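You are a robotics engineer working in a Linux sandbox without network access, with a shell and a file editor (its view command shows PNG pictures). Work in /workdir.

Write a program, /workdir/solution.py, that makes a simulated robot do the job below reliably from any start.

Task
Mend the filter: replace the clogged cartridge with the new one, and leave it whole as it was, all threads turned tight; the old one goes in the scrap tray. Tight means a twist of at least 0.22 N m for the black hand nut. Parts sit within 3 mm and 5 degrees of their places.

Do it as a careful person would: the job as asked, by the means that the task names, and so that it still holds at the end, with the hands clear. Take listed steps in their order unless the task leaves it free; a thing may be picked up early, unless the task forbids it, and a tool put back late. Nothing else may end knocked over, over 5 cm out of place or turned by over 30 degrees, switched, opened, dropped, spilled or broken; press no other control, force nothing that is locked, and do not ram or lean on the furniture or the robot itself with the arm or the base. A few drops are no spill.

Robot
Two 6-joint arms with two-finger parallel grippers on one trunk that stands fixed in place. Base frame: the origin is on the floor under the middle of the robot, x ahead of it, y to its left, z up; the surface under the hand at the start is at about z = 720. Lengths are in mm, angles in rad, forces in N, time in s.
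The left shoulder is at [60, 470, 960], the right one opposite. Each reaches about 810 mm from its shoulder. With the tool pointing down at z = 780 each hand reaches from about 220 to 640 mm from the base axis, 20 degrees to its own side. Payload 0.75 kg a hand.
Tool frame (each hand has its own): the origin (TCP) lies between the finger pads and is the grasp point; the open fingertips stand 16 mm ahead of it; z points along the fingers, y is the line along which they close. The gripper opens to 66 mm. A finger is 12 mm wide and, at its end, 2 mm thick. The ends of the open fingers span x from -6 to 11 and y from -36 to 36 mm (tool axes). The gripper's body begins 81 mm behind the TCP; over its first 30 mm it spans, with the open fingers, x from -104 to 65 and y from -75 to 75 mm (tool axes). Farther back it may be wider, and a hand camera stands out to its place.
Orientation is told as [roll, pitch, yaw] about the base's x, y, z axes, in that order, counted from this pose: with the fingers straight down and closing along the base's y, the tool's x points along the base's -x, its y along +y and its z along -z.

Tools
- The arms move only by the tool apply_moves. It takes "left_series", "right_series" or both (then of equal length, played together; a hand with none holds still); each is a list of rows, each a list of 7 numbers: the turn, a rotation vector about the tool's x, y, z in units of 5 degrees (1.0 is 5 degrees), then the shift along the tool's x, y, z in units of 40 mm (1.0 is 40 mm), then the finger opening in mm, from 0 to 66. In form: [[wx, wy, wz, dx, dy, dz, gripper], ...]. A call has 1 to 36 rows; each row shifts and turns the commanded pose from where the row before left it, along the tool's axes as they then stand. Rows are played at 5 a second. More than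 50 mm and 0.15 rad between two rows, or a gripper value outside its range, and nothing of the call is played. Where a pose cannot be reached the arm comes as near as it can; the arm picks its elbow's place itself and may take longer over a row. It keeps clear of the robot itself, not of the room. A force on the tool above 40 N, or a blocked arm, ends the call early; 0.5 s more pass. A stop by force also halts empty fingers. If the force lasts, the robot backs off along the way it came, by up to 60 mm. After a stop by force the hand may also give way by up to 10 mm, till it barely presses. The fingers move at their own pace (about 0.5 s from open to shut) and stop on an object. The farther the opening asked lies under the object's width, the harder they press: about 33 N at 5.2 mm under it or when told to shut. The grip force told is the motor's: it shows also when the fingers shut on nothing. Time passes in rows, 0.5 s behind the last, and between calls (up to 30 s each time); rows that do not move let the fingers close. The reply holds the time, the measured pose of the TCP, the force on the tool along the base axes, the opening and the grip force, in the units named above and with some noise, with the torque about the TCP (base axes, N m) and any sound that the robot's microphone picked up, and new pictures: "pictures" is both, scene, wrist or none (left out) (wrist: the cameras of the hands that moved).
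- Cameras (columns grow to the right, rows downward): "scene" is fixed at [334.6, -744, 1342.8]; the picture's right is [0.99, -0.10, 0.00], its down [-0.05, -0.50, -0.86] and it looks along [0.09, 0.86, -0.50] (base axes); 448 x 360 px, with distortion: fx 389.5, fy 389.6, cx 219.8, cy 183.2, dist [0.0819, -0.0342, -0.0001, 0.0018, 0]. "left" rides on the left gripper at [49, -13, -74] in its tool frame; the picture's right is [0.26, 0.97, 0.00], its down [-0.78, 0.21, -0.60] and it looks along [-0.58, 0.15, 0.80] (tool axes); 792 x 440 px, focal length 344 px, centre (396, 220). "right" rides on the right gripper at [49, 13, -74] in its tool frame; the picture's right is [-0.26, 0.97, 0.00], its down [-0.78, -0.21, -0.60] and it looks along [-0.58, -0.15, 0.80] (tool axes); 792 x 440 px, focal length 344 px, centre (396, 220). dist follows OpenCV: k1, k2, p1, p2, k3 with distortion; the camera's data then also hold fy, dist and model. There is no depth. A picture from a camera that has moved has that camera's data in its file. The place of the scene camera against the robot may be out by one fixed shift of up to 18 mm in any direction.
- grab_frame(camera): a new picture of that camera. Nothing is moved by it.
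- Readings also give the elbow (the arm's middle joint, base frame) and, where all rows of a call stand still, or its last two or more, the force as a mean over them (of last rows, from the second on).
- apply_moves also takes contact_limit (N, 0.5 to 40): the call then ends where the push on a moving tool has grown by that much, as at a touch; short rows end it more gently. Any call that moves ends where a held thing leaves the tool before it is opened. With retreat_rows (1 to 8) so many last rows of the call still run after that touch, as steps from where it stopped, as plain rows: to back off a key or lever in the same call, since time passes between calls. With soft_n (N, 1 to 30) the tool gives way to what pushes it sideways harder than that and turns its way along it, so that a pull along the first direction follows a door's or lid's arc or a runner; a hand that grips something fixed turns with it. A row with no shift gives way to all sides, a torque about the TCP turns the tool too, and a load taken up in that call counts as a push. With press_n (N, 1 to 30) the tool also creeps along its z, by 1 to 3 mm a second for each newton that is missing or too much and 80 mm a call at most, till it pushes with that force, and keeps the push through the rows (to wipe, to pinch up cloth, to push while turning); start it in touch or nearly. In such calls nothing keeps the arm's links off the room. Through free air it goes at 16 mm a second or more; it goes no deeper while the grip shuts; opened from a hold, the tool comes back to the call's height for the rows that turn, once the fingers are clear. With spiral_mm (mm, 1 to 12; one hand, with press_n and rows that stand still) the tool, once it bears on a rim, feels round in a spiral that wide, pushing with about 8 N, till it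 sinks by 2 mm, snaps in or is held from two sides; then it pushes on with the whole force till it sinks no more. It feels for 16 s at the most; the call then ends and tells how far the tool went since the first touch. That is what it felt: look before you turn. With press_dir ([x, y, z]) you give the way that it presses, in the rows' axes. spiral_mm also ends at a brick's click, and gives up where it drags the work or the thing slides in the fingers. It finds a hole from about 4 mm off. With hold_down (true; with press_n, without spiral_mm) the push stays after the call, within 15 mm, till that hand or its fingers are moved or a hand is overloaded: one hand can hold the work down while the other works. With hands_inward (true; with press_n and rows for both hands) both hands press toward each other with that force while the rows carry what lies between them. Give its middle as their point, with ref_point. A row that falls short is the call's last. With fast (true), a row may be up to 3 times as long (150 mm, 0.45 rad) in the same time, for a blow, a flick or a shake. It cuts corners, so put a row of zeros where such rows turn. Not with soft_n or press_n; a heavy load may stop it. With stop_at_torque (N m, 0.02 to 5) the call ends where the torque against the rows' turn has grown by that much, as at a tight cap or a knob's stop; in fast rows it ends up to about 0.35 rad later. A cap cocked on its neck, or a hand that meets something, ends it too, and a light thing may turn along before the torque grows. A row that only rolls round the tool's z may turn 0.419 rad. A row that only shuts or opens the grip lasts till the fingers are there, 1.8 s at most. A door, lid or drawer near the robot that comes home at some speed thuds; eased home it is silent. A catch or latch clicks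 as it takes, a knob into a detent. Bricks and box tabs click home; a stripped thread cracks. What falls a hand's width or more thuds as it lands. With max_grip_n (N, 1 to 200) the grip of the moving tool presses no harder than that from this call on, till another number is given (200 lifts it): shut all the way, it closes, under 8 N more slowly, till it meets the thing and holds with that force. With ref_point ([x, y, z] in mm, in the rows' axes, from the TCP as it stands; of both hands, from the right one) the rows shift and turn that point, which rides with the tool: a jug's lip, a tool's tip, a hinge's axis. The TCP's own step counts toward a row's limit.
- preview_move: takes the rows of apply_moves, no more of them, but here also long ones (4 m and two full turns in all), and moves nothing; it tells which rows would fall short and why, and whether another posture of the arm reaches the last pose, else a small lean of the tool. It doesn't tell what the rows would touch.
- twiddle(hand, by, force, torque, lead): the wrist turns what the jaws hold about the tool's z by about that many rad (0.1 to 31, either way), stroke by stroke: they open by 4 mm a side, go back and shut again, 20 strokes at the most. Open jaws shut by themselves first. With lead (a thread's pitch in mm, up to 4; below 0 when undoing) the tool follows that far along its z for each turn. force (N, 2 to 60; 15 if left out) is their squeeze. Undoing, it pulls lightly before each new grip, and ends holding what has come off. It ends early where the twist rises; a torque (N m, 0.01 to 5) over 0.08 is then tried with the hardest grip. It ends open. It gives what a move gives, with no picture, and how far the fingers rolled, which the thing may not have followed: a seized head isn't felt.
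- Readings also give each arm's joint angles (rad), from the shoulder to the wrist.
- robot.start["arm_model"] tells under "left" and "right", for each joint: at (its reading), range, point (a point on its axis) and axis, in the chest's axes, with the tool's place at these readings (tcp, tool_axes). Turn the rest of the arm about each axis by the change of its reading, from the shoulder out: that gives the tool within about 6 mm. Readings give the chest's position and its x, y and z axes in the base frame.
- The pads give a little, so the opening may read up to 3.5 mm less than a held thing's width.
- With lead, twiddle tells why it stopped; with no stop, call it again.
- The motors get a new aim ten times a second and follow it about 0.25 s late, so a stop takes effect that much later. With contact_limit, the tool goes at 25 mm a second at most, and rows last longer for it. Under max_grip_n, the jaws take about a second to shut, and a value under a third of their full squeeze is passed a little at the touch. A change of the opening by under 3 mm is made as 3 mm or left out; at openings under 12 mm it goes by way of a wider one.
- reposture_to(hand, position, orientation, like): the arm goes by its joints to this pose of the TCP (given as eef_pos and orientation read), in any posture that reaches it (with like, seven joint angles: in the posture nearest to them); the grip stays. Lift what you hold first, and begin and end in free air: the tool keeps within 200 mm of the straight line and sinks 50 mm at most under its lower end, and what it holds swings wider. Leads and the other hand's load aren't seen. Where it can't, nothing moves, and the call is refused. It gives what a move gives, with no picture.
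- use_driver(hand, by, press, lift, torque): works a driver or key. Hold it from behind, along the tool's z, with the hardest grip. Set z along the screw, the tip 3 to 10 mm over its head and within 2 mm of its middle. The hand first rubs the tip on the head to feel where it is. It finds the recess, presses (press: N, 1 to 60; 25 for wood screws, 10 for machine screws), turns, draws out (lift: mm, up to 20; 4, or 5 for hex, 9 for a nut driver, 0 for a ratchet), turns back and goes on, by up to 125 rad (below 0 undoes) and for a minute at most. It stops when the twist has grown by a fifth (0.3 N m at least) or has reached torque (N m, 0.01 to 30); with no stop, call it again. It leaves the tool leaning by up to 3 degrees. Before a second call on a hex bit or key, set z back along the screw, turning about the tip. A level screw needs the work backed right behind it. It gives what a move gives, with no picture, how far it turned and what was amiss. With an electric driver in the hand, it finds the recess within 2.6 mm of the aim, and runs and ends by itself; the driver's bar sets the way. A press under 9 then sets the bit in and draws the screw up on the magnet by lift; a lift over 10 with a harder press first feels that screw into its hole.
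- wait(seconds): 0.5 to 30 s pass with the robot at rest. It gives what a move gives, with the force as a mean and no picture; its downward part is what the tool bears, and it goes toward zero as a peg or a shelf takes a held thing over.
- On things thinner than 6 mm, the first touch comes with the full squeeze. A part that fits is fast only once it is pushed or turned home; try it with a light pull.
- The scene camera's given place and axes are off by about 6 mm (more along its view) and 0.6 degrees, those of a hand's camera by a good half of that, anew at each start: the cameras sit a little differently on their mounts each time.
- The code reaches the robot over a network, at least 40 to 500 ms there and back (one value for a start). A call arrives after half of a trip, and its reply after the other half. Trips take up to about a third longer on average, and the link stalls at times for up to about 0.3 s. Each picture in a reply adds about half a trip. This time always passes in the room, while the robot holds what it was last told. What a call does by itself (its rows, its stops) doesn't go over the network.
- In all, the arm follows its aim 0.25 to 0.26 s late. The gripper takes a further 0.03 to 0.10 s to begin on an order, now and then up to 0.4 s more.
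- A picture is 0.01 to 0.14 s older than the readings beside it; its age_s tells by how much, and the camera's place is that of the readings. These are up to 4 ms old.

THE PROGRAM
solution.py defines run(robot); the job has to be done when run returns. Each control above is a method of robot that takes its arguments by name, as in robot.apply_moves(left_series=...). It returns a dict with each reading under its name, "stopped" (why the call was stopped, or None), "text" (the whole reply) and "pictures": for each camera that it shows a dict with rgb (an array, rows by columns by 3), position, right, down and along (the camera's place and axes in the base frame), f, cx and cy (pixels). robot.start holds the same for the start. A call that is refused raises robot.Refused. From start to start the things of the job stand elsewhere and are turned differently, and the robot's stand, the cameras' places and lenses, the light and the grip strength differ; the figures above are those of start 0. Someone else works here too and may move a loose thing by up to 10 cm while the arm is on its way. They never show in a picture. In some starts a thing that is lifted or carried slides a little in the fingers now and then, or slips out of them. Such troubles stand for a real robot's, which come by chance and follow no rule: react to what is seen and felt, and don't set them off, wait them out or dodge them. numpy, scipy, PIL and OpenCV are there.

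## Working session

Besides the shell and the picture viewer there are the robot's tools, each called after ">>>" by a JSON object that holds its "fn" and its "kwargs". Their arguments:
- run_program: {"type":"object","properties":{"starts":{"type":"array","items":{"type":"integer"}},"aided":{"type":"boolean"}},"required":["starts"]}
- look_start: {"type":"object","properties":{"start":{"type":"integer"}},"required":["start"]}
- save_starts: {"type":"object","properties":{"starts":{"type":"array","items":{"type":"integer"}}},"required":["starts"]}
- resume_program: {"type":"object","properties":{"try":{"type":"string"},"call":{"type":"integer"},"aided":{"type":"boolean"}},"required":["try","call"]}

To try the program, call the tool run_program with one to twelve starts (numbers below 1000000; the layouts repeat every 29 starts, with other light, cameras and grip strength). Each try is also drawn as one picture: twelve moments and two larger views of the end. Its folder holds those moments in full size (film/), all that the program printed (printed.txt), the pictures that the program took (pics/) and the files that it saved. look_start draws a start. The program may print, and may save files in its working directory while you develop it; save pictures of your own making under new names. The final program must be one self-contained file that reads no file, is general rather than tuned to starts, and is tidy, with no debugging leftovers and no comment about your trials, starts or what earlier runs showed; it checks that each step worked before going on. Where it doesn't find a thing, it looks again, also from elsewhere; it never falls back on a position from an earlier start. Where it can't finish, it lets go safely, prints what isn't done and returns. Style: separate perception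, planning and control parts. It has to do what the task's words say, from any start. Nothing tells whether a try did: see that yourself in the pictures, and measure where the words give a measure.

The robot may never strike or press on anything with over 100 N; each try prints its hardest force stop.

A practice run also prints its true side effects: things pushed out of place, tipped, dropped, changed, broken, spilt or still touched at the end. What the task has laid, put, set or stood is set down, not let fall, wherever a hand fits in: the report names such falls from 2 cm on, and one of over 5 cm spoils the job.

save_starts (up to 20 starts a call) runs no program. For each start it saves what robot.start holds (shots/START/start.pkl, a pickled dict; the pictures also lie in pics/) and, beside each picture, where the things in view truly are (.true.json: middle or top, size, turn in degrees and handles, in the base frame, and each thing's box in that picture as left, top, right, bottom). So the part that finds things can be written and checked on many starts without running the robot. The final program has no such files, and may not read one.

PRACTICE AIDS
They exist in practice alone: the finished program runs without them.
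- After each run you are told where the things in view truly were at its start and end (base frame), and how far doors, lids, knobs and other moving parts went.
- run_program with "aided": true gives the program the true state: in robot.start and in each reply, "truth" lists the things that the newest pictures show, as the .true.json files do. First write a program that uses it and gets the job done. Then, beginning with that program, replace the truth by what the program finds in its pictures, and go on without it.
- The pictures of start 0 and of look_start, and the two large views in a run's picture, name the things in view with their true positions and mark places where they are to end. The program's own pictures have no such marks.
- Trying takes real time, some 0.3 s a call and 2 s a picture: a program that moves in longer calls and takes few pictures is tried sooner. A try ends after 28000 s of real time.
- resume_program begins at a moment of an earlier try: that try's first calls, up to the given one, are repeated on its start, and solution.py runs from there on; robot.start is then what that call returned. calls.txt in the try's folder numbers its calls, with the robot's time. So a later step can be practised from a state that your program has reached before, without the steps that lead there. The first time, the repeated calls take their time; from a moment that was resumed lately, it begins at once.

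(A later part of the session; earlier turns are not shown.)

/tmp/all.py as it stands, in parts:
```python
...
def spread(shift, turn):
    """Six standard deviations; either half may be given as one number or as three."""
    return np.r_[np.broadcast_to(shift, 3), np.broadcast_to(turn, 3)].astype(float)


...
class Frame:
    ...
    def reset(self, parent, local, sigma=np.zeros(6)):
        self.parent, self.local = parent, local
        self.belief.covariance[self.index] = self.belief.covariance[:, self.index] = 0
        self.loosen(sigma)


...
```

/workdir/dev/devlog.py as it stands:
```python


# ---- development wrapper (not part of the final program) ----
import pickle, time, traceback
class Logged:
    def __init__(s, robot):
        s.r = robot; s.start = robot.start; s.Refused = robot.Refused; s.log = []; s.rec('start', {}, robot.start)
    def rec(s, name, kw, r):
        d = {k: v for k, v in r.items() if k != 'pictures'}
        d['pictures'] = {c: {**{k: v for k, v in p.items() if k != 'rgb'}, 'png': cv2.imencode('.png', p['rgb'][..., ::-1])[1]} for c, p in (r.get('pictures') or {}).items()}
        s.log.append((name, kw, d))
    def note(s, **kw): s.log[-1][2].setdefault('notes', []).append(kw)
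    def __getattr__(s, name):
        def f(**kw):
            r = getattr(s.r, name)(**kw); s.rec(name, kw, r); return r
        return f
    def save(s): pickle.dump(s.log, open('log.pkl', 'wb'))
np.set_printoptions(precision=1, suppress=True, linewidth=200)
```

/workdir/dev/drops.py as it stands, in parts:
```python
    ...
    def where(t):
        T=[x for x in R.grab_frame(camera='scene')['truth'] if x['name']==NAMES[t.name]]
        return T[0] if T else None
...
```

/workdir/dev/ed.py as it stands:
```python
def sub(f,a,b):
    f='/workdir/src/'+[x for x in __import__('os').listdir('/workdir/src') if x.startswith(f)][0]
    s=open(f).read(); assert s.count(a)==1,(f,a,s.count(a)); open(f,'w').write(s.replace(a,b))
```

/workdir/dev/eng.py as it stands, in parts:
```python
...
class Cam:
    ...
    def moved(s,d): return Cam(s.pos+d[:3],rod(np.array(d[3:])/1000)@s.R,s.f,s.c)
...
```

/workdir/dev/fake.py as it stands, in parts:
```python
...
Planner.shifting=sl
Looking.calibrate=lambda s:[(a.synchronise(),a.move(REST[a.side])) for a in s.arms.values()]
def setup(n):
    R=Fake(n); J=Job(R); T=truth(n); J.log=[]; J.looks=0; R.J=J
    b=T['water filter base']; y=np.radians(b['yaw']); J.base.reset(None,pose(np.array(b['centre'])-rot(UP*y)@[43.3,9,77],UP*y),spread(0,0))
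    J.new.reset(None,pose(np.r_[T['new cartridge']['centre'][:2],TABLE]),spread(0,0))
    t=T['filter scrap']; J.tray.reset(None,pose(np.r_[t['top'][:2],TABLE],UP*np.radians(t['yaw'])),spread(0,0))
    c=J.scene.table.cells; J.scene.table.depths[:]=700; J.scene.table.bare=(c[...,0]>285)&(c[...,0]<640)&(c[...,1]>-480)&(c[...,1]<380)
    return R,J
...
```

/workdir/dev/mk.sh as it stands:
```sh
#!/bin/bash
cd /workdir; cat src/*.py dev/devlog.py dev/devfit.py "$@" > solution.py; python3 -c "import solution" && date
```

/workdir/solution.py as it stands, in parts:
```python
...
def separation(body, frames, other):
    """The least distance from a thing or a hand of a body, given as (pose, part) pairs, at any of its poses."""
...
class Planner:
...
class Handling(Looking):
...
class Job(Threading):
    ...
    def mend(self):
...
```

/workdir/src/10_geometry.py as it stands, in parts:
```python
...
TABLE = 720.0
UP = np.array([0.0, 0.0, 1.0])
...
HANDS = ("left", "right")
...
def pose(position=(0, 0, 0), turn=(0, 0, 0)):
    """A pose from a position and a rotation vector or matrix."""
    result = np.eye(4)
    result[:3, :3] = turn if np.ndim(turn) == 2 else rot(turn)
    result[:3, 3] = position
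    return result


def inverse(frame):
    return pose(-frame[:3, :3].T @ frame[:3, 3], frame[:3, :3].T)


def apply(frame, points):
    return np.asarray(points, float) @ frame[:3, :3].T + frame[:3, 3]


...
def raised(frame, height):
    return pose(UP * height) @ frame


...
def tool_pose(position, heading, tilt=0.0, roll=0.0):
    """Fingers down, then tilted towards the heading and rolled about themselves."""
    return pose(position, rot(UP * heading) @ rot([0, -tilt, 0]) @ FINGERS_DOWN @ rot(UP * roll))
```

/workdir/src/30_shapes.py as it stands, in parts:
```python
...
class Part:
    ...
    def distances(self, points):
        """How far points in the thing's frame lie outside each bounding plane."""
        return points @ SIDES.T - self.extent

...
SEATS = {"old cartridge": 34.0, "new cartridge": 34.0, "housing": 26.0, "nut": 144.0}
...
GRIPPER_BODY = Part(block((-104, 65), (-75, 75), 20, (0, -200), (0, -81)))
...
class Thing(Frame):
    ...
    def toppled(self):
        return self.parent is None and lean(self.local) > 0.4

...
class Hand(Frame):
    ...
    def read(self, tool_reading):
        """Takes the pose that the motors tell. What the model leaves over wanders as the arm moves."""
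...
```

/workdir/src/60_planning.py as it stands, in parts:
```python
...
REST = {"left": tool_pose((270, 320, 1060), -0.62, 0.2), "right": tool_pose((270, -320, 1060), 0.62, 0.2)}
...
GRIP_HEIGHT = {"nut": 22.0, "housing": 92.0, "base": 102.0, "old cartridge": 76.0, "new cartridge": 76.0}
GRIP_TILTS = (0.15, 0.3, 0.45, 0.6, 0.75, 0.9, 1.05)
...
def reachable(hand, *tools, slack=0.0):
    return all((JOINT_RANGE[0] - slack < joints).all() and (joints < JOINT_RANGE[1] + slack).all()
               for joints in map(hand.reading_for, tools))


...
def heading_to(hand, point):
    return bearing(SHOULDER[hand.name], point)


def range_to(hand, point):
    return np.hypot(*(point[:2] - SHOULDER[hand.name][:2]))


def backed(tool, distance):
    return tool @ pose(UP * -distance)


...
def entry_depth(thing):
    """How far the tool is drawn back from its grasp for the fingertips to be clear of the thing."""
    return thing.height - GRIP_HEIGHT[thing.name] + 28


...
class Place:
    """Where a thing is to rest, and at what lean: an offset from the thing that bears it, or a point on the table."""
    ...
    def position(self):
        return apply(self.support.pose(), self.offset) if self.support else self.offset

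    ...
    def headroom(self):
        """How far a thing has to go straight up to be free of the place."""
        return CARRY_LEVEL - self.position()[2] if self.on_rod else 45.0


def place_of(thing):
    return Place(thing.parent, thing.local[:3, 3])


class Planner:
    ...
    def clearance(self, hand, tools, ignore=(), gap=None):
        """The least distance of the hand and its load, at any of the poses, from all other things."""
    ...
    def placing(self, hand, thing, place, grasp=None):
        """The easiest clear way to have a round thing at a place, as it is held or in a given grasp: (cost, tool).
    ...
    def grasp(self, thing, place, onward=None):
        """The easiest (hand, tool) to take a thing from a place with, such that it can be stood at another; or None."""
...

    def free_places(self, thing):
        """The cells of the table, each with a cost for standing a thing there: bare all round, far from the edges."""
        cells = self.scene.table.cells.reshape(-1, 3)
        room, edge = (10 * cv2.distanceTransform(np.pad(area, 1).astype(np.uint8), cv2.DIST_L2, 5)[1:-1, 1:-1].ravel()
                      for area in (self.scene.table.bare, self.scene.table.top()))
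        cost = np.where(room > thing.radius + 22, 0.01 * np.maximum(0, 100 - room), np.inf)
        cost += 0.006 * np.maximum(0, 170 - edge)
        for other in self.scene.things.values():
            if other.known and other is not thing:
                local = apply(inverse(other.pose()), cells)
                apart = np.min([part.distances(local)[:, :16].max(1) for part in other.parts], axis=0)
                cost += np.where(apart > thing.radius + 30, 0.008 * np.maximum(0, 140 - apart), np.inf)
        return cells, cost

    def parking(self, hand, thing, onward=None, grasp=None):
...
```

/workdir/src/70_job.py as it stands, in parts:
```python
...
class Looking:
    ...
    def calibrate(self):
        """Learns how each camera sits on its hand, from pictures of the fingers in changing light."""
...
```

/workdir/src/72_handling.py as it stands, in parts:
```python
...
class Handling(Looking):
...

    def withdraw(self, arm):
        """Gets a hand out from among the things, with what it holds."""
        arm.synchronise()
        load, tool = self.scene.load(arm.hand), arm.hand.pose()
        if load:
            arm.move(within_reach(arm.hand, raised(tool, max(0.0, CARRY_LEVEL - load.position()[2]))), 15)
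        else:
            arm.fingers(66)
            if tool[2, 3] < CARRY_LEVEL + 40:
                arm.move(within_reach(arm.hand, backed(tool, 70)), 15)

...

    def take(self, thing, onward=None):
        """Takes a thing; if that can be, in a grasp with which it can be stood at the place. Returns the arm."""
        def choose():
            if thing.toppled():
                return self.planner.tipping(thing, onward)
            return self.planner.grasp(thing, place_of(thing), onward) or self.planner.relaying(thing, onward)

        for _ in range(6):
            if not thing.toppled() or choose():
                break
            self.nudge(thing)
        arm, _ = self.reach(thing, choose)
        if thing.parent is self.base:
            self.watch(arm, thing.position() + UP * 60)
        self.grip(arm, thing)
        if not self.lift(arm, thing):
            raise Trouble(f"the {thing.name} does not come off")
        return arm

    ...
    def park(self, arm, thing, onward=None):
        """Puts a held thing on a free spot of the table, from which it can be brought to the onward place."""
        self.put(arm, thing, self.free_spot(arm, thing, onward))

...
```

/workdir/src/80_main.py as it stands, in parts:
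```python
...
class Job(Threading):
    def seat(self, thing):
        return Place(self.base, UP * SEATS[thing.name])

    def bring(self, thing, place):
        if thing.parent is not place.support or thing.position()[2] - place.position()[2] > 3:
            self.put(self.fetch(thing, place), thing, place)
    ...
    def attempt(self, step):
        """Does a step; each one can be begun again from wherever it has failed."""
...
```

```bash
cd /workdir; cat > dev/g1.py <<'E'
src=open('/workdir/dev/fake.py').read().split("if __name__")[0]; exec(src)
R,J=setup(9); P=J.planner
print('new',J.new.position(),'base',J.base.position(),'tray',J.tray.position())
for t in J.scene.things.values(): t.known=True
J.base.reset(None,pose((410,-95,TABLE),UP*np.radians(-65)),spread(0,0))
J.old.reset(J.tray,pose(UP*4),spread(0,0)); J.nut.reset(None,pose((414,-348,TABLE)),spread(0,0))
for s in HANDS: J.scene.hands[s].read(REST[s])
hand=J.scene.hands['right']
for hp in ((543,-287),(500,-380),(560,-400)):
    J.housing.reset(None,pose((*hp,TABLE)),spread(0,0))
    print('housing',hp)
    for tilt in GRIP_TILTS:
        g=tool_pose(UP*76,0,tilt); c,tool=P.placing(hand,J.new,place_of(J.new),g); c2=P.placing(hand,J.new,J.seat(J.new),g)[0]
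        best=[]
        for a in np.arange(36)*np.pi/18:
            tool=pose(J.new.position(),UP*(heading_to(hand,J.new.position())+a))@g
            tools=[tool,backed(tool,entry_depth(J.new)),raised(tool,22),raised(tool,45)]
            if reachable(hand,*tools): best.append((int(np.degrees(a)+180)%360-180,int(P.clearance(hand,tools,[J.new,*J.scene.hands.values()],66.))))
        print('  tilt',tilt,'cost %.2f onward %.2f'%(c,c2),best)
E
OMP_NUM_THREADS=1 python3 dev/g1.py; cat dev/core.py; ls shots | head -40 | tr '\n' ' '
```

```text
new [ 688. -212.  720.] base [418.7 -93.2 720. ] tray [610. 190. 720.]
housing (543, -287)
  tilt 0.15 cost inf onward 0.03 []
  tilt 0.3 cost inf onward 0.06 []
  tilt 0.45 cost inf onward 0.12 []
  tilt 0.6 cost inf onward 0.42 [(0, 6), (10, 6), (20, 4), (-20, 8), (-10, 3)]
  tilt 0.75 cost inf onward 0.50 [(10, -8), (20, -8), (30, -4), (-30, 0), (-20, -3), (-10, -7)]
  tilt 0.9 cost inf onward 0.55 [(20, -16), (30, -17), (-30, -8), (-20, -19)]
  tilt 1.05 cost inf onward 0.60 [(20, -36), (30, -29), (-30, -10), (-20, -31)]
housing (500, -380)
  tilt 0.15 cost inf onward 0.03 []
  tilt 0.3 cost inf onward 0.06 []
  tilt 0.45 cost inf onward 0.12 []
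  tilt 0.6 cost 0.06 onward 0.42 [(0, 15), (10, 11), (20, 6), (-20, 27), (-10, 21)]
  tilt 0.75 cost 0.26 onward 0.50 [(10, 10), (20, 6), (30, 4), (-30, 22), (-20, 25), (-10, 20)]
  tilt 0.9 cost 0.64 onward 0.55 [(20, 6), (30, 4), (-30, 21), (-20, 25)]
  tilt 1.05 cost 0.84 onward 0.60 [(20, 6), (30, 4), (-30, 15), (-20, 17)]
housing (560, -400)
  tilt 0.15 cost inf onward 0.03 []
  tilt 0.3 cost inf onward 0.06 []
  tilt 0.45 cost inf onward 0.12 []
  tilt 0.6 cost 0.06 onward 0.42 [(0, 15), (10, 11), (20, 6), (-20, 27), (-10, 21)]
  tilt 0.75 cost 0.26 onward 0.50 [(10, 10), (20, 6), (30, 4), (-30, 22), (-20, 25), (-10, 20)]
  tilt 0.9 cost 0.64 onward 0.55 [(20, 6), (30, 4), (-30, 21), (-20, 25)]
  tilt 1.05 cost 0.84 onward 0.60 [(20, -4), (30, -2), (-30, 15), (-20, 17)]
import glob,pickle,sys,json,time
for _f in sorted(glob.glob('/workdir/src/*.py')): exec(compile(open(_f).read(),_f,'exec'))
np.set_printoptions(precision=1, suppress=True, linewidth=200)
def load(run):
    L=pickle.load(open(glob.glob(f'/workdir/runs/{run}*/log.pkl')[0],'rb'))
    return L
def rgb(p): return dict(p,rgb=cv2.imdecode(p['png'],1)[...,::-1].copy()) if 'png' in p else p
def reading(d,h): return pose(d[h+'_eef_pos'],Rotation.from_euler('xyz',d[h+'_orientation']).as_matrix()@FINGERS_DOWN)
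def draw(S,view,things=None,s=1,gain=1.2,label=''):
    im=cv2.resize(np.clip(view.image[...,::-1]*gain,0,255).astype(np.uint8),None,fx=s,fy=s,interpolation=cv2.INTER_CUBIC)
    m=cv2.resize(view.clear.astype(np.uint8),None,fx=s,fy=s)==0; im[m]=im[m]*0.7+np.array([40,0,40])
    things=things or [t for t in S.things.values() if t.known]+[view.hand]
    for t,c,P,px,n in Fit(view,things,S.solids()).arcs():
        d,ok=view.edges(px,n,c.colour,2); ok=ok*(np.abs(d)<1.2)
        for p,o in zip(px,ok): cv2.circle(im,tuple(np.int32(((p+.5)*s-.5)*16)),14,(0,255,0) if o>.9 else (255,200,0) if o else (0,0,255),-1,16,4)
    im=im[::-1,::-1].copy(); cv2.putText(im,label,(3,14),0,.5,(0,255,255),1); return im
def sheet(ims,cols=2,f='/workdir/dev/m.png',sc=1):
    ims=[cv2.resize(i,None,fx=sc,fy=sc,interpolation=cv2.INTER_AREA) for i in ims]
    H=max(i.shape[0] for i in ims);W=max(i.shape[1] for i in ims)
    ims=[np.pad(i,((0,H-i.shape[0]),(0,W-i.shape[1]),(0,0))) for i in ims]
    while len(ims)%cols: ims.append(ims[0]*0)
    cv2.imwrite(f,np.vstack([np.hstack(ims[i:i+cols]) for i in range(0,len(ims),cols)]))
def yaw(T): return np.degrees(np.arctan2(T[1,0],T[0,0]))
def at(L,i):
    """Scene and view at log entry i (a look)."""
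    d=L[i][2]; st=[n['state'] for n in L[i][2].get('notes',[]) if 'state' in n]
    j=i
    while not st: j-=1; st=[n['state'] for n in L[j][2].get('notes',[]) if 'state' in n]
    st=st[-1]; S=Scene(); F=S.belief.frames; S.belief.covariance=st['cov'].astype(float)
    for f,(p,l) in zip(F,st['frames']): f.parent=None if p is None else F[p]; f.local=l
    for t,k in zip(S.things.values(),st['known']): t.known=k
    for t,k in zip(S.things.values(),st.get('disturbed',())): t.disturbed=k
    if 'depths' in st: S.table.bare=st['bare'].copy(); S.table.depths=st['depths'].copy()
    else: k=(S.table.bare.shape[0]-st['bare'].shape[0])//2; S.table.bare[k:k+st['bare'].shape[0],:st['bare'].shape[1]]=st['bare']
    for h,r,g in zip(S.hands.values(),st['readings'],st['gaps']): h.linkage.reading=r; h.gap=g
    (c,p),=d['pictures'].items()
    if j!=i: return S,S.view(c,rgb(p))
    return S,View(rgb(p),S.hands[c],S.wood[c])
def zoom(S,v,X,half,size=400,over=True,gain=1.6):
    c,z=v.project(np.array(X,float)); w=int(half*v.focal/z); s=size/2/w
    M=np.array([[s,0,size/2-c[0]*s],[0,s,size/2-c[1]*s]]); im=cv2.warpAffine(np.clip(v.image[...,::-1]*gain,0,255).astype(np.uint8),M,(size,size),flags=cv2.INTER_CUBIC)
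    if over:
        for t,col,P,px,n in Fit(v,[t for t in S.things.values() if t.known],S.solids()).arcs():
            d,ok=v.edges(px,n,col.colour,2); ok=ok*(np.abs(d)<1.2)
            for p,o in zip(px,ok): cv2.circle(im,tuple(np.int32((M@np.r_[p,1])*16)),18,(0,255,0) if o>.9 else (255,200,0) if o else (0,0,255),-1,16,4)
    return im[::-1,::-1].copy()
def table_at(L,upto):
    T=Table()
    for i,(nm,kw,d) in enumerate(L[:upto]):
        st=[n['state'] for n in d.get('notes',[]) if 'state' in n]
        if st and any(st[-1]['known']): T.note(at(L,i)[1])
    return T
0 1 10 1003 11 116 12 12345 123456 13 14 15 16 17 18 19 2 20 20002 2017 21 22 23 234567 24 25 26 27 28 29 3 31337 3456 345678 4 44444 5 5001 55001 58 
```

```bash
cd /workdir; grep -n "def solids" -A6 src/40_perception.py; grep -n "self.seat\|def seat" src/*.py | wc -l
OMP_NUM_THREADS=1; export OMP_NUM_THREADS
grep -q first_stroke dev/fake.py || sed -i "s/^Looking.calibrate=/def _fs(s,arm,place):\n    s.leave(s.nut,place); s.turn_nut(arm,2*SWING); return True\nThreading.first_stroke=_fs\nLooking.calibrate=/" dev/fake.py
nproc; (seq 0 28 | xargs -P 4 -n 1 timeout 300 python3 dev/fake.py 2>&1 | grep -v "^The filter\|slide" | sort -n > dev/f_a.txt); cut -c1-190 dev/f_a.txt
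```

```text
340:    def solids(self):
341-        return [thing for thing in self.things.values() if thing.known] + list(self.hands.values())
342-
343-    def group(self, thing):
344-        """A thing together with what it carries."""
345-        return [thing] + [other for other in self.things.values() if other.parent is thing]
346-
5
1
0 nut r0.00 ->(399,-359,l0.0,t0.01) hou r0.15 ->(540,-380,l0.0,t0.15) old r0.15 ->(380,50,l0.0,t0.15) old l0.15 ->tray new r0.15 ->base hou r0.15 ->base nut r0.00 ->base | calls 250 rows 168
1 bas r0.45 ->(430,-66,l0.0,t0.45) nut r0.00 ->(469,-300,l0.0,t0.01) hou r0.15 ->(399,-359,l0.0,t0.15) old l0.60 ->tray new r0.30 ->base hou r0.15 ->base nut r0.00 ->base bas r0.45 ->(447,-4
2 nut l0.00 ->(380,280,l0.0,t0.01) hou l0.15 ->(480,240,l0.0,t0.15) old l0.15 ->tray new r0.60 ->base hou l0.15 ->base nut l0.00 ->base | calls 235 rows 1530 looks 90 cpu 8
3 nut r0.00 ->(389,-370,l0.0,t0.01) hou r0.15 ->(460,-180,l0.0,t0.15) old l0.30 ->tray new r0.15 ->base hou r0.15 ->base nut r0.00 ->base | calls 236 rows 1527 looks 90 cpu 9
4 nut l0.00 ->(380,270,l0.0,t0.01) hou l0.15 ->(430,210,l0.0,t0.15) old l0.15 ->tray new r0.60 ->base hou l0.15 ->base nut l0.00 ->base | calls 235 rows 1511 looks 90 cpu 7
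5 bas l0.45 ->(495,137,l0.0,t0.45) nut l0.00 ->(380,280,l0.0,t0.01) hou l0.15 ->(349,70,l0.0,t0.15) old l0.15 ->tray new l0.45 ->base hou l0.15 ->base nut l0.00 ->base bas l0.45 ->(526,114,l
6 nut l0.00 ->(380,250,l0.0,t0.01) hou l0.30 ->(379,-89,l0.0,t0.30) old l0.15 ->tray new r0.60 ->base hou l0.45 ->base nut l0.00 ->base | calls 235 rows 1528 looks 90 cpu 8
7 nut l0.00 ->(380,260,l0.0,t0.01) hou l0.15 ->(339,190,l0.0,t0.15) old l0.15 ->tray new r0.45 ->base hou l0.15 ->base nut l0.00 ->base | calls 235 rows 1502 looks 90 cpu 6
8 nut r0.00 ->(399,-370,l0.0,t0.01) hou r0.15 ->(540,-379,l0.0,t0.15) old l0.90 ->tray new r0.30 ->base hou r0.15 ->base nut r0.00 ->base | calls 237 rows 1607 looks 90 cpu 9
9 nut r0.00 ->(399,-360,l0.0,t0.01) hou r0.15 ->(520,-359,l0.0,t0.15) old l0.60 ->tray new r0.60 ->base hou r0.15 ->base nut r0.00 ->base | calls 236 rows 1567 looks 90 cpu 8
10 nut l0.00 ->(400,280,l0.0,t0.01) hou l0.15 ->(489,259,l0.0,t0.15) old l0.45 ->tray new r0.60 ->base hou l0.15 ->base nut l0.00 ->base | calls 235 rows 1528 looks 90 cpu 7
11 bas l0.45 ->(404,44,l0.0,t0.45) nut l0.00 ->(380,240,l0.0,t0.01) hou l0.15 ->(360,320,l0.0,t0.15) old l0.15 ->tray new r0.45 ->base hou l0.15 ->base nut l0.00 ->base bas l0.45 ->(419,25,l
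12 NOVIEW-l NOVIEW-l nut r0.00 ->(380,-39,l0.0,t0.01) hou r0.15 ->(539,-379,l0.0,t0.15) old r0.15 ->(380,29,l0.0,t0.15) old l0.30 ->tray new r0.30 ->base hou r0.15 ->base nut r0.00 ->base | 
13 nut r0.00 ->(499,-340,l0.0,t0.01) hou r0.15 ->(400,-380,l0.0,t0.15) old l0.90 ->tray new r0.15 ->base hou r0.15 ->base nut r0.00 ->base | calls 237 rows 1647 looks 90 cpu 9
14 nut r0.00 ->(489,-330,l0.0,t0.01) hou r0.15 ->(399,-379,l0.0,t0.15) old r0.15 ->tray new r0.15 ->base hou r0.15 ->base nut r0.00 ->base | calls 234 rows 1559 looks 90 cpu 7
15 bas l0.45 ->(493,135,l0.0,t0.45) nut l0.00 ->(380,280,l0.0,t0.01) hou l0.15 ->(400,-29,l0.0,t0.15) old l0.15 ->tray new r0.15 ->(370,-169,l0.0,t0.15) new l0.90 ->base hou l0.30 ->base nut
16 nut l0.00 ->(380,230,l0.0,t0.01) hou l0.15 ->(359,309,l0.0,t0.15) old l0.15 ->tray new r0.30 ->base hou l0.15 ->base nut l0.00 ->base | calls 235 rows 1504 looks 90 cpu 8
17 nut r0.00 ->(449,-310,l0.0,t0.01) hou r0.15 ->(379,-379,l0.0,t0.15) old l0.75 ->tray new r0.15 ->base hou r0.15 ->base nut r0.00 ->base | calls 237 rows 1583 looks 90 cpu 7
18 bas l0.45 ->(430,66,l0.0,t0.45) nut l0.00 ->(380,270,l0.0,t0.01) hou l0.15 ->(379,189,l0.0,t0.15) old l0.15 ->tray new r0.45 ->base hou l0.15 ->base nut l0.00 ->base bas l0.45 ->(447,48,l
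19 nut r0.00 ->(469,-310,l0.0,t0.01) hou r0.15 ->(390,-370,l0.0,t0.15) old l0.45 ->tray new r0.15 ->base hou r0.15 ->base nut r0.00 ->base | calls 236 rows 1552 looks 90 cpu 7
20 nut l0.00 ->(400,259,l0.0,t0.01) hou l0.15 ->(510,279,l0.0,t0.15) old l0.30 ->tray new r0.30 ->base hou l0.15 ->base nut l0.00 ->base | calls 235 rows 1520 looks 90 cpu 7
21 nut l0.00 ->(380,260,l0.0,t0.01) hou l0.15 ->(439,189,l0.0,t0.15) old l0.15 ->tray new r0.45 ->base hou l0.15 ->base nut l0.00 ->base | calls 235 rows 1503 looks 90 cpu 7
22 bas l0.45 ->(430,66,l0.0,t0.45) nut l0.00 ->(380,259,l0.0,t0.01) hou l0.15 ->(340,189,l0.0,t0.15) old l0.15 ->tray new l0.15 ->base hou l0.15 ->base nut l0.00 ->base bas l0.45 ->(454,40,l
23 nut l0.00 ->(380,219,l0.0,t0.01) hou l0.15 ->(479,100,l0.0,t0.15) old l0.15 ->tray new r0.30 ->base hou l0.15 ->base nut l0.00 ->base | calls 235 rows 1503 looks 90 cpu 7
24 nut l0.00 ->(380,250,l0.0,t0.01) hou l0.15 ->(479,100,l0.0,t0.15) old l0.15 ->tray new r0.30 ->base hou l0.15 ->base nut l0.00 ->base | calls 235 rows 1509 looks 90 cpu 7
25 nut r0.00 ->(459,-300,l0.0,t0.01) hou r0.15 ->(469,-210,l0.0,t0.15) old l0.60 ->tray new r0.30 ->base hou r0.15 ->base nut r0.00 ->base | calls 236 rows 1535 looks 90 cpu 8
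26 NOVIEW-l NOVIEW-l nut r0.00 ->(399,-359,l0.0,t0.01) hou r0.15 ->(379,-140,l0.0,t0.15) old r0.15 ->(380,40,l0.0,t0.15) old l0.45 ->tray new r0.30 ->base hou r0.15 ->base nut r0.00 ->base |
27 nut r0.00 ->(519,-360,l0.0,t0.01) hou r0.15 ->(380,-380,l0.0,t0.15) old l0.75 ->tray new r0.75 ->base hou r0.15 ->base nut r0.00 ->base | calls 238 rows 1594 looks 90 cpu 8
28 nut l0.00 ->(380,209,l0.0,t0.01) hou l0.15 ->(370,289,l0.0,t0.15) old l0.15 ->tray new r0.15 ->base hou l0.15 ->base nut l0.00 ->base | calls 235 rows 1513 looks 90 cpu 7
```

```bash
cd /workdir; export OMP_NUM_THREADS=1; python3 - <<'E'
exec(open('/workdir/dev/ed.py').read())
sub('60','''    def free_places(self, thing):
''','''    def hindrance(self, thing, spots, other):
        """How far a thing that stands on each of the spots comes into the room that a hand needs to take another."""
        centre = apply(other.pose(), UP * GRIP_HEIGHT[other.name])
        hand = min(self.scene.hands.values(), key=lambda one: range_to(one, centre))
        tools = [tool_pose(centre, heading_to(hand, centre), tilt) for tilt in GRIP_TILTS]
        tool = next((one for one in tools if reachable(hand, one, raised(one, place_of(other).headroom()))), tools[-1])
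        tops = apply(inverse(tool), spots + UP * thing.height)
        return np.maximum(0, thing.radius + 35 - GRIPPER_BODY.distances(tops).max(1))

    def free_places(self, thing):
''')
sub('60','''                cost += np.where(apart > thing.radius + 30, 0.008 * np.maximum(0, 140 - apart), np.inf)
''','''                cost += np.where(apart > thing.radius + 30, 0.008 * np.maximum(0, 140 - apart), np.inf)
                cost += 0.03 * self.hindrance(thing, cells, other) if other.name in SEATS else 0
''')
sub('80','''    def seat(self, thing):
        return Place(self.base, UP * SEATS[thing.name])

''','')
sub('72','''    def withdraw(self, arm):
''','''    def seat(self, thing):
        return Place(self.base, UP * SEATS[thing.name])

    def withdraw(self, arm):
''')
sub('72','''    def take(self, thing, onward=None):
''','''    def make_room(self, thing, choose):
        """If a part that stands on the table is all that keeps choose() from finding a grasp, stands it elsewhere."""
        for other in (self.housing, self.nut, self.new):
            if other is not thing and other.known and other.parent is None and not other.toppled():
                other.known = False
                in_the_way = choose() is not None
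                other.known = True
                if in_the_way and self.planner.grasp(other, place_of(other)):
                    return self.park(self.take(other), other, self.seat(other))

    def take(self, thing, onward=None):
''')
sub('72','''        for _ in range(6):
            if not thing.toppled() or choose():
''','''        if not choose():
            self.make_room(thing, choose)
        for _ in range(6):
            if not thing.toppled() or choose():
''')
E
awk 'length>120' src/*.py; (seq 0 28 | xargs -P 2 -n 1 timeout 300 python3 dev/fake.py 2>&1 | grep -v "^The filter\|slide" | sort -n > dev/f_b.txt); diff <(sed 's/| calls.*//; s/,l0.0,t0.[0-9]*//g' dev/f_a.txt) <(sed 's/| calls.*//; s/,l0.0,t0.[0-9]*//g' dev/f_b.txt); grep -c . dev/f_b.txt
```

```text
1,5c1,5
< 0 nut r0.00 ->(399,-359) hou r0.15 ->(540,-380) old r0.15 ->(380,50) old l0.15 ->tray new r0.15 ->base hou r0.15 ->base nut r0.00 ->base 
< 1 bas r0.45 ->(430,-66) nut r0.00 ->(469,-300) hou r0.15 ->(399,-359) old l0.60 ->tray new r0.30 ->base hou r0.15 ->base nut r0.00 ->base bas r0.45 ->(447,-48) 
< 2 nut l0.00 ->(380,280) hou l0.15 ->(480,240) old l0.15 ->tray new r0.60 ->base hou l0.15 ->base nut l0.00 ->base 
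< 3 nut r0.00 ->(389,-370) hou r0.15 ->(460,-180) old l0.30 ->tray new r0.15 ->base hou r0.15 ->base nut r0.00 ->base 
< 4 nut l0.00 ->(380,270) hou l0.15 ->(430,210) old l0.15 ->tray new r0.60 ->base hou l0.15 ->base nut l0.00 ->base 
---
> 0 nut r0.00 ->(399,-359) hou r0.15 ->(380,-220) old r0.15 ->(379,50) old l0.15 ->tray new r0.15 ->base hou r0.15 ->base nut r0.00 ->base 
> 1 bas r0.45 ->(430,-66) nut r0.00 ->(469,-300) hou r0.15 ->(349,-400) old l0.60 ->tray new r0.30 ->base hou r0.15 ->base nut r0.00 ->base bas r0.45 ->(447,-48) 
> 2 nut l0.00 ->(380,280) hou l0.15 ->(360,-59) old l0.15 ->tray new r0.60 ->base hou l0.30 ->base nut l0.00 ->base 
> 3 nut r0.00 ->(389,-370) hou r0.15 ->(559,-399) old l0.30 ->tray new r0.15 ->base hou r0.15 ->base nut r0.00 ->base 
> 4 nut l0.00 ->(380,270) hou l0.15 ->(339,-69) old l0.15 ->tray new r0.60 ->base hou l0.30 ->base nut l0.00 ->base 
8,15c8,15
< 7 nut l0.00 ->(380,260) hou l0.15 ->(339,190) old l0.15 ->tray new r0.45 ->base hou l0.15 ->base nut l0.00 ->base 
< 8 nut r0.00 ->(399,-370) hou r0.15 ->(540,-379) old l0.90 ->tray new r0.30 ->base hou r0.15 ->base nut r0.00 ->base 
< 9 nut r0.00 ->(399,-360) hou r0.15 ->(520,-359) old l0.60 ->tray new r0.60 ->base hou r0.15 ->base nut r0.00 ->base 
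< 10 nut l0.00 ->(400,280) hou l0.15 ->(489,259) old l0.45 ->tray new r0.60 ->base hou l0.15 ->base nut l0.00 ->base 
< 11 bas l0.45 ->(404,44) nut l0.00 ->(380,240) hou l0.15 ->(360,320) old l0.15 ->tray new r0.45 ->base hou l0.15 ->base nut l0.00 ->base bas l0.45 ->(419,25) 
< 12 NOVIEW-l NOVIEW-l nut r0.00 ->(380,-39) hou r0.15 ->(539,-379) old r0.15 ->(380,29) old l0.30 ->tray new r0.30 ->base hou r0.15 ->base nut r0.00 ->base 
< 13 nut r0.00 ->(499,-340) hou r0.15 ->(400,-380) old l0.90 ->tray new r0.15 ->base hou r0.15 ->base nut r0.00 ->base 
< 14 nut r0.00 ->(489,-330) hou r0.15 ->(399,-379) old r0.15 ->tray new r0.15 ->base hou r0.15 ->base nut r0.00 ->base 
---
> 7 nut l0.00 ->(380,260) hou l0.15 ->(540,100) old l0.15 ->tray new r0.45 ->base hou l0.30 ->base nut l0.00 ->base 
> 8 nut r0.00 ->(399,-370) hou r0.15 ->(380,-9) old l0.90 ->tray new r0.30 ->base hou r0.15 ->base nut r0.00 ->base 
> 9 nut r0.00 ->(399,-360) hou r0.15 ->(540,-339) old l0.60 ->tray new r0.60 ->base hou r0.15 ->base nut r0.00 ->base 
> 10 nut l0.00 ->(400,280) hou l0.15 ->(570,309) old l0.45 ->tray new r0.60 ->base hou l0.15 ->base nut l0.00 ->base 
> 11 bas l0.45 ->(404,44) nut l0.00 ->(380,240) hou l0.15 ->(470,319) old l0.15 ->tray new r0.45 ->base hou l0.15 ->base nut l0.00 ->base bas l0.45 ->(419,25) 
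> 12 NOVIEW-l NOVIEW-l nut r0.00 ->(380,-39) hou r0.15 ->(539,-379) old r0.15 ->(330,79) old l0.30 ->tray new r0.30 ->base hou r0.15 ->base nut r0.00 ->base 
> 13 nut r0.00 ->(499,-340) hou r0.15 ->(519,-130) old l0.90 ->tray new r0.15 ->base hou r0.15 ->base nut r0.00 ->base 
> 14 nut r0.00 ->(489,-330) hou r0.15 ->(359,-400) old r0.15 ->tray new r0.15 ->base hou r0.15 ->base nut r0.00 ->base 
17,24c17,24
< 16 nut l0.00 ->(380,230) hou l0.15 ->(359,309) old l0.15 ->tray new r0.30 ->base hou l0.15 ->base nut l0.00 ->base 
< 17 nut r0.00 ->(449,-310) hou r0.15 ->(379,-379) old l0.75 ->tray new r0.15 ->base hou r0.15 ->base nut r0.00 ->base 
< 18 bas l0.45 ->(430,66) nut l0.00 ->(380,270) hou l0.15 ->(379,189) old l0.15 ->tray new r0.45 ->base hou l0.15 ->base nut l0.00 ->base bas l0.45 ->(447,48) 
< 19 nut r0.00 ->(469,-310) hou r0.15 ->(390,-370) old l0.45 ->tray new r0.15 ->base hou r0.15 ->base nut r0.00 ->base 
< 20 nut l0.00 ->(400,259) hou l0.15 ->(510,279) old l0.30 ->tray new r0.30 ->base hou l0.15 ->base nut l0.00 ->base 
< 21 nut l0.00 ->(380,260) hou l0.15 ->(439,189) old l0.15 ->tray new r0.45 ->base hou l0.15 ->base nut l0.00 ->base 
< 22 bas l0.45 ->(430,66) nut l0.00 ->(380,259) hou l0.15 ->(340,189) old l0.15 ->tray new l0.15 ->base hou l0.15 ->base nut l0.00 ->base bas l0.45 ->(454,40) 
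< 23 nut l0.00 ->(380,219) hou l0.15 ->(479,100) old l0.15 ->tray new r0.30 ->base hou l0.15 ->base nut l0.00 ->base 
---
> 16 nut l0.00 ->(380,230) hou l0.15 ->(470,319) old l0.15 ->tray new r0.30 ->base hou l0.15 ->base nut l0.00 ->base 
> 17 nut r0.00 ->(449,-310) hou r0.15 ->(339,-419) old l0.75 ->tray new r0.15 ->base hou r0.15 ->base nut r0.00 ->base 
> 18 bas l0.45 ->(430,66) nut l0.00 ->(380,270) hou l0.15 ->(529,149) old l0.15 ->tray new r0.45 ->base hou l0.15 ->base nut l0.00 ->base bas l0.45 ->(447,48) 
> 19 nut r0.00 ->(469,-310) hou r0.15 ->(350,-410) old l0.45 ->tray new r0.15 ->base hou r0.15 ->base nut r0.00 ->base 
> 20 nut l0.00 ->(400,259) hou l0.15 ->(570,309) old l0.30 ->tray new r0.30 ->base hou l0.15 ->base nut l0.00 ->base 
> 21 nut l0.00 ->(380,260) hou l0.15 ->(500,149) old l0.15 ->tray new r0.45 ->base hou l0.15 ->base nut l0.00 ->base 
> 22 bas l0.45 ->(430,66) nut l0.00 ->(380,259) hou l0.15 ->(340,159) old l0.15 ->tray new l0.15 ->base hou l0.15 ->base nut l0.00 ->base bas l0.45 ->(454,40) 
> 23 nut l0.00 ->(380,219) hou l0.15 ->(489,100) old l0.15 ->tray new r0.30 ->base hou l0.15 ->base nut l0.00 ->base 
26c26
< 25 nut r0.00 ->(459,-300) hou r0.15 ->(469,-210) old l0.60 ->tray new r0.30 ->base hou r0.15 ->base nut r0.00 ->base 
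---
> 25 nut r0.00 ->(459,-300) hou r0.15 ->(349,-409) old l0.60 ->tray new r0.30 ->base hou r0.15 ->base nut r0.00 ->base 
28,29c28,29
< 27 nut r0.00 ->(519,-360) hou r0.15 ->(380,-380) old l0.75 ->tray new r0.75 ->base hou r0.15 ->base nut r0.00 ->base 
< 28 nut l0.00 ->(380,209) hou l0.15 ->(370,289) old l0.15 ->tray new r0.15 ->base hou l0.15 ->base nut l0.00 ->base 
---
> 27 nut r0.00 ->(519,-360) hou r0.15 ->(370,-380) old l0.75 ->tray new r0.75 ->base hou r0.15 ->base nut r0.00 ->base 
> 28 nut l0.00 ->(380,209) hou l0.15 ->(470,59) old l0.15 ->tray new r0.15 ->base hou l0.15 ->base nut l0.00 ->base 
29
```

```bash
cd /workdir; export OMP_NUM_THREADS=1; python3 - <<'E'
exec(open('/workdir/dev/ed.py').read())
sub('60','''                cost += 0.03 * self.hindrance(thing, cells, other) if other.name in SEATS else 0
''','''                if "cartridge" in other.name:  # it is taken while the other parts stand about
                    cost += 0.03 * self.hindrance(thing, cells, other)
''')
sub('60','thing.radius + 35 - GRIPPER_BODY','thing.radius + 30 - GRIPPER_BODY')
E
(seq 0 28 | xargs -P 2 -n 1 timeout 300 python3 dev/fake.py 2>&1 | grep -v "^The filter\|slide" | sort -n > dev/f_b.txt); diff <(sed 's/| calls.*//; s/,l0.0,t0.[0-9]*//g' dev/f_a.txt) <(sed 's/| calls.*//; s/,l0.0,t0.[0-9]*//g' dev/f_b.txt); grep -c . dev/f_b.txt
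cat > dev/g2.py <<'E'
src=open('/workdir/dev/fake.py').read().split("if __name__")[0]; exec(src)
R,J=setup(9); P=J.planner
for t in J.scene.things.values(): t.known=True
J.base.reset(None,pose((410,-95,TABLE),UP*np.radians(-65)),spread(0,0)); J.first_turn=J.base.pose()[:3,:3]
J.old.reset(J.tray,pose(UP*4),spread(0,0)); J.nut.reset(None,pose((414,-348,TABLE)),spread(0,0))
J.housing.reset(None,pose((543,-287,TABLE)),spread(0,0)); J.calibrate()
print('hindrance',P.hindrance(J.housing,np.array([[543,-287,TABLE],[520,-359,TABLE],[560,-400,TABLE],[500,-380,TABLE]]),J.new))
for st in (J.fit_new,J.fit_housing,J.fit_nut): J.attempt(st)
print(' '.join(J.log))
E
python3 dev/g2.py
```

```text
4,5c4,5
< 3 nut r0.00 ->(389,-370) hou r0.15 ->(460,-180) old l0.30 ->tray new r0.15 ->base hou r0.15 ->base nut r0.00 ->base 
< 4 nut l0.00 ->(380,270) hou l0.15 ->(430,210) old l0.15 ->tray new r0.60 ->base hou l0.15 ->base nut l0.00 ->base 
---
> 3 nut r0.00 ->(389,-370) hou r0.15 ->(539,-379) old l0.30 ->tray new r0.15 ->base hou r0.15 ->base nut r0.00 ->base 
> 4 nut l0.00 ->(380,270) hou l0.15 ->(440,190) old l0.15 ->tray new r0.60 ->base hou l0.15 ->base nut l0.00 ->base 
19c19
< 18 bas l0.45 ->(430,66) nut l0.00 ->(380,270) hou l0.15 ->(379,189) old l0.15 ->tray new r0.45 ->base hou l0.15 ->base nut l0.00 ->base bas l0.45 ->(447,48) 
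---
> 18 bas l0.45 ->(430,66) nut l0.00 ->(380,270) hou l0.15 ->(439,189) old l0.15 ->tray new r0.45 ->base hou l0.15 ->base nut l0.00 ->base bas l0.45 ->(447,48) 
29
hindrance [14.3  0.   0.   0. ]
hou r0.15 ->(529,-350,l0.0,t0.15) new r0.60 ->base hou r0.15 ->base nut r0.00 ->base
```

```bash
cd /workdir; cat > dev/exp3.py <<'E'
_hi=Planner.hindrance; ON=[False]
Planner.hindrance=lambda s,*a: _hi(s,*a) if ON[0] else 0
_mr=Handling.make_room
def _make_room(s,thing,choose):
    ON[0]=True; print('The room for',thing.name,'housing at',s.housing.position().round()); r=_mr(s,thing,choose); print('The housing now',s.housing.position().round()); return r
Handling.make_room=_make_room
E
dev/mk.sh dev/full.py dev/exp3.py; python3 -m py_compile solution.py && echo ok
```

```text
ok
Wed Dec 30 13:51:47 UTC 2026
```

>>> {"fn": "run_program", "kwargs": {"starts": [600135]}}

```text
start 600135: the program ran to its end; ended at 703 s after 414 calls; force stops 0; side effects: none; picture: runs/061_start600135/film.png
truly, at the start (base frame, mm): water filter base middle [440.0, -132.0, 797.0], turned -73.0 degrees; new cartridge middle [688.0, -212.0, 770.0], turned 33.0 degrees; clear filter housing middle [419.0, -94.0, 805.0], turned -73.0 degrees; black hand nut middle [419.0, -94.0, 877.0], turned -73.0 degrees; clogged cartridge middle [419.0, -94.0, 804.0], turned -73.0 degrees; filter scrap top [610.0, 190.0, 724.0], turned -87.0 degrees; scrap tray middle [610.0, 190.0, 737.0], turned -87.0 degrees
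truly, at the end (base frame, mm): water filter base middle [440.0, -131.0, 797.0], turned -69.0 degrees; new cartridge middle [417.0, -95.0, 804.0], turned 13.0 degrees; clear filter housing middle [417.0, -95.0, 805.0], turned -64.0 degrees; black hand nut middle [416.0, -94.0, 877.0], turned 86.0 degrees; clogged cartridge middle [613.0, 189.0, 774.0], turned -37.0 degrees; filter scrap top [610.0, 190.0, 724.0], turned -87.0 degrees
settles [23 11  1  3  1  2] calls 415 t 702.6
#406 twist 0.42 | #407 twist 0.50 | The filter is mended.
AT []
```

```bash
cd /workdir; grep -n "park" runs/061_start600135/trace.txt | cut -c1-200 | head -5; cat > dev/exp3.py <<'E'
_fs=Handling.free_spot; FIRST=[True]
def _free_spot(s,arm,thing,onward=None):
    if thing is s.housing and FIRST[0]:
        FIRST[0]=False; return Place(None,(548,-280,TABLE))
    return _fs(s,arm,thing,onward)
Handling.free_spot=_free_spot
_mr=Handling.make_room
def _make_room(s,thing,choose):
    print('The room for',thing.name,'housing at',s.housing.position().round()); r=_mr(s,thing,choose); print('The housing now',s.housing.position().round()); return r
Handling.make_room=_make_room
E
dev/mk.sh dev/full.py dev/exp3.py; python3 -m py_compile solution.py && echo ok
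```

```text
34:#135 t249 > park right nut 
53:#165 t303 > park right housing 
ok
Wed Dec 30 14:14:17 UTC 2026
```

>>> {"fn": "run_program", "kwargs": {"starts": [600135]}}

```text
start 600135: the program ran to its end; ended at 717 s after 428 calls; force stops 0; side effects: none; picture: runs/062_start600135/film.png
truly, at the start (base frame, mm): water filter base middle [440.0, -132.0, 797.0], turned -73.0 degrees; new cartridge middle [688.0, -212.0, 770.0], turned 33.0 degrees; clear filter housing middle [419.0, -94.0, 805.0], turned -73.0 degrees; black hand nut middle [419.0, -94.0, 877.0], turned -73.0 degrees; clogged cartridge middle [419.0, -94.0, 804.0], turned -73.0 degrees; filter scrap top [610.0, 190.0, 724.0], turned -87.0 degrees; scrap tray middle [610.0, 190.0, 737.0], turned -87.0 degrees
truly, at the end (base frame, mm): water filter base middle [442.0, -132.0, 797.0], turned -70.0 degrees; new cartridge middle [419.0, -96.0, 804.0], turned 75.0 degrees; clear filter housing middle [419.0, -96.0, 805.0], turned -64.0 degrees; black hand nut middle [419.0, -95.0, 877.0], turned 89.0 degrees; clogged cartridge middle [613.0, 188.0, 774.0], turned -36.0 degrees; filter scrap top [610.0, 190.0, 724.0], turned -87.0 degrees
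settles [24 11  6  0  1  1] calls 429 t 716.8
The room for new cartridge housing at [ 551. -279.  720.] | The housing now [ 522. -289.  720.] | #420 twist 0.42 | #421 twist 0.44 | The filter is mended.
AT []
```

```bash
cd /workdir; export OMP_NUM_THREADS=1; cat src/*.py > solution.py; cp solution.py bak/final_1230g.py; rm -rf bak/src_1230g; cp -r src bak/src_1230g
cat > dev/g3.py <<'E'
src=open('/workdir/dev/fake.py').read().split("if __name__")[0]; exec(src)
import io,contextlib
_mr=Handling.make_room
def mr(s,t,c): s.log.append('ROOM'); return _mr(s,t,c)
Handling.make_room=mr
t00=time.time()
for seed in range(int(sys.argv[1]),int(sys.argv[2])):
    g=np.random.default_rng(seed); n=seed%29
    R,J=setup(n); c=J.scene.table.cells
    J.scene.table.bare=(c[...,0]>285)&(c[...,0]<g.uniform(560,660))&(c[...,1]>g.uniform(-480,-330))&(c[...,1]<g.uniform(290,400))
    J.base.local=J.base.local@pose(np.r_[g.uniform(-10,10,2),0],UP*g.uniform(-.2,.2))
    fn=J.fit_new; moved=[None]
    def fit_new():
        if moved[0] is None:
            moved[0]=0
            for _ in range(50 if seed//29%2 else 0):
                a=g.uniform(0,6.28); p=J.new.position()+g.uniform(40,100)*np.array([np.cos(a),np.sin(a),0]); old=J.new.local; J.new.local=pose(p)
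                if 300<p[0]<695 and p[1]>-450 and all(separation([(pose(),q) for q in J.new.parts],[J.new.pose()],o)>15 for o in (J.base,J.housing,J.nut,J.tray)): moved[0]=p[:2].round(); break
                J.new.local=old
        fn()
    J.fit_new=fit_new; out=io.StringIO()
    try:
        with contextlib.redirect_stdout(out): J.mend()
    except Exception: traceback.print_exc()
    L=[l for l in out.getvalue().split('\n') if l[:3] in('Tro','Not')]
    print(seed,n,'ok' if 'is mended' in out.getvalue() else 'FAIL',moved[0],'ROOM' in J.log,sorted(set(L))[:2], ' '.join(J.log) if L else '',flush=True)
E
timeout 560 python3 dev/g3.py 0 58 > dev/g3.txt 2>&1; grep -c ok dev/g3.txt; grep -v "False \[\] $" dev/g3.txt | cut -c1-420
```

```text
58
```

```bash
cd /workdir; cat src/*.py | cmp - solution.py && md5sum solution.py; awk 'length>120' solution.py | wc -l
```

```text
74bb498aaa475f54f41564d9f90f1766  solution.py
0
```

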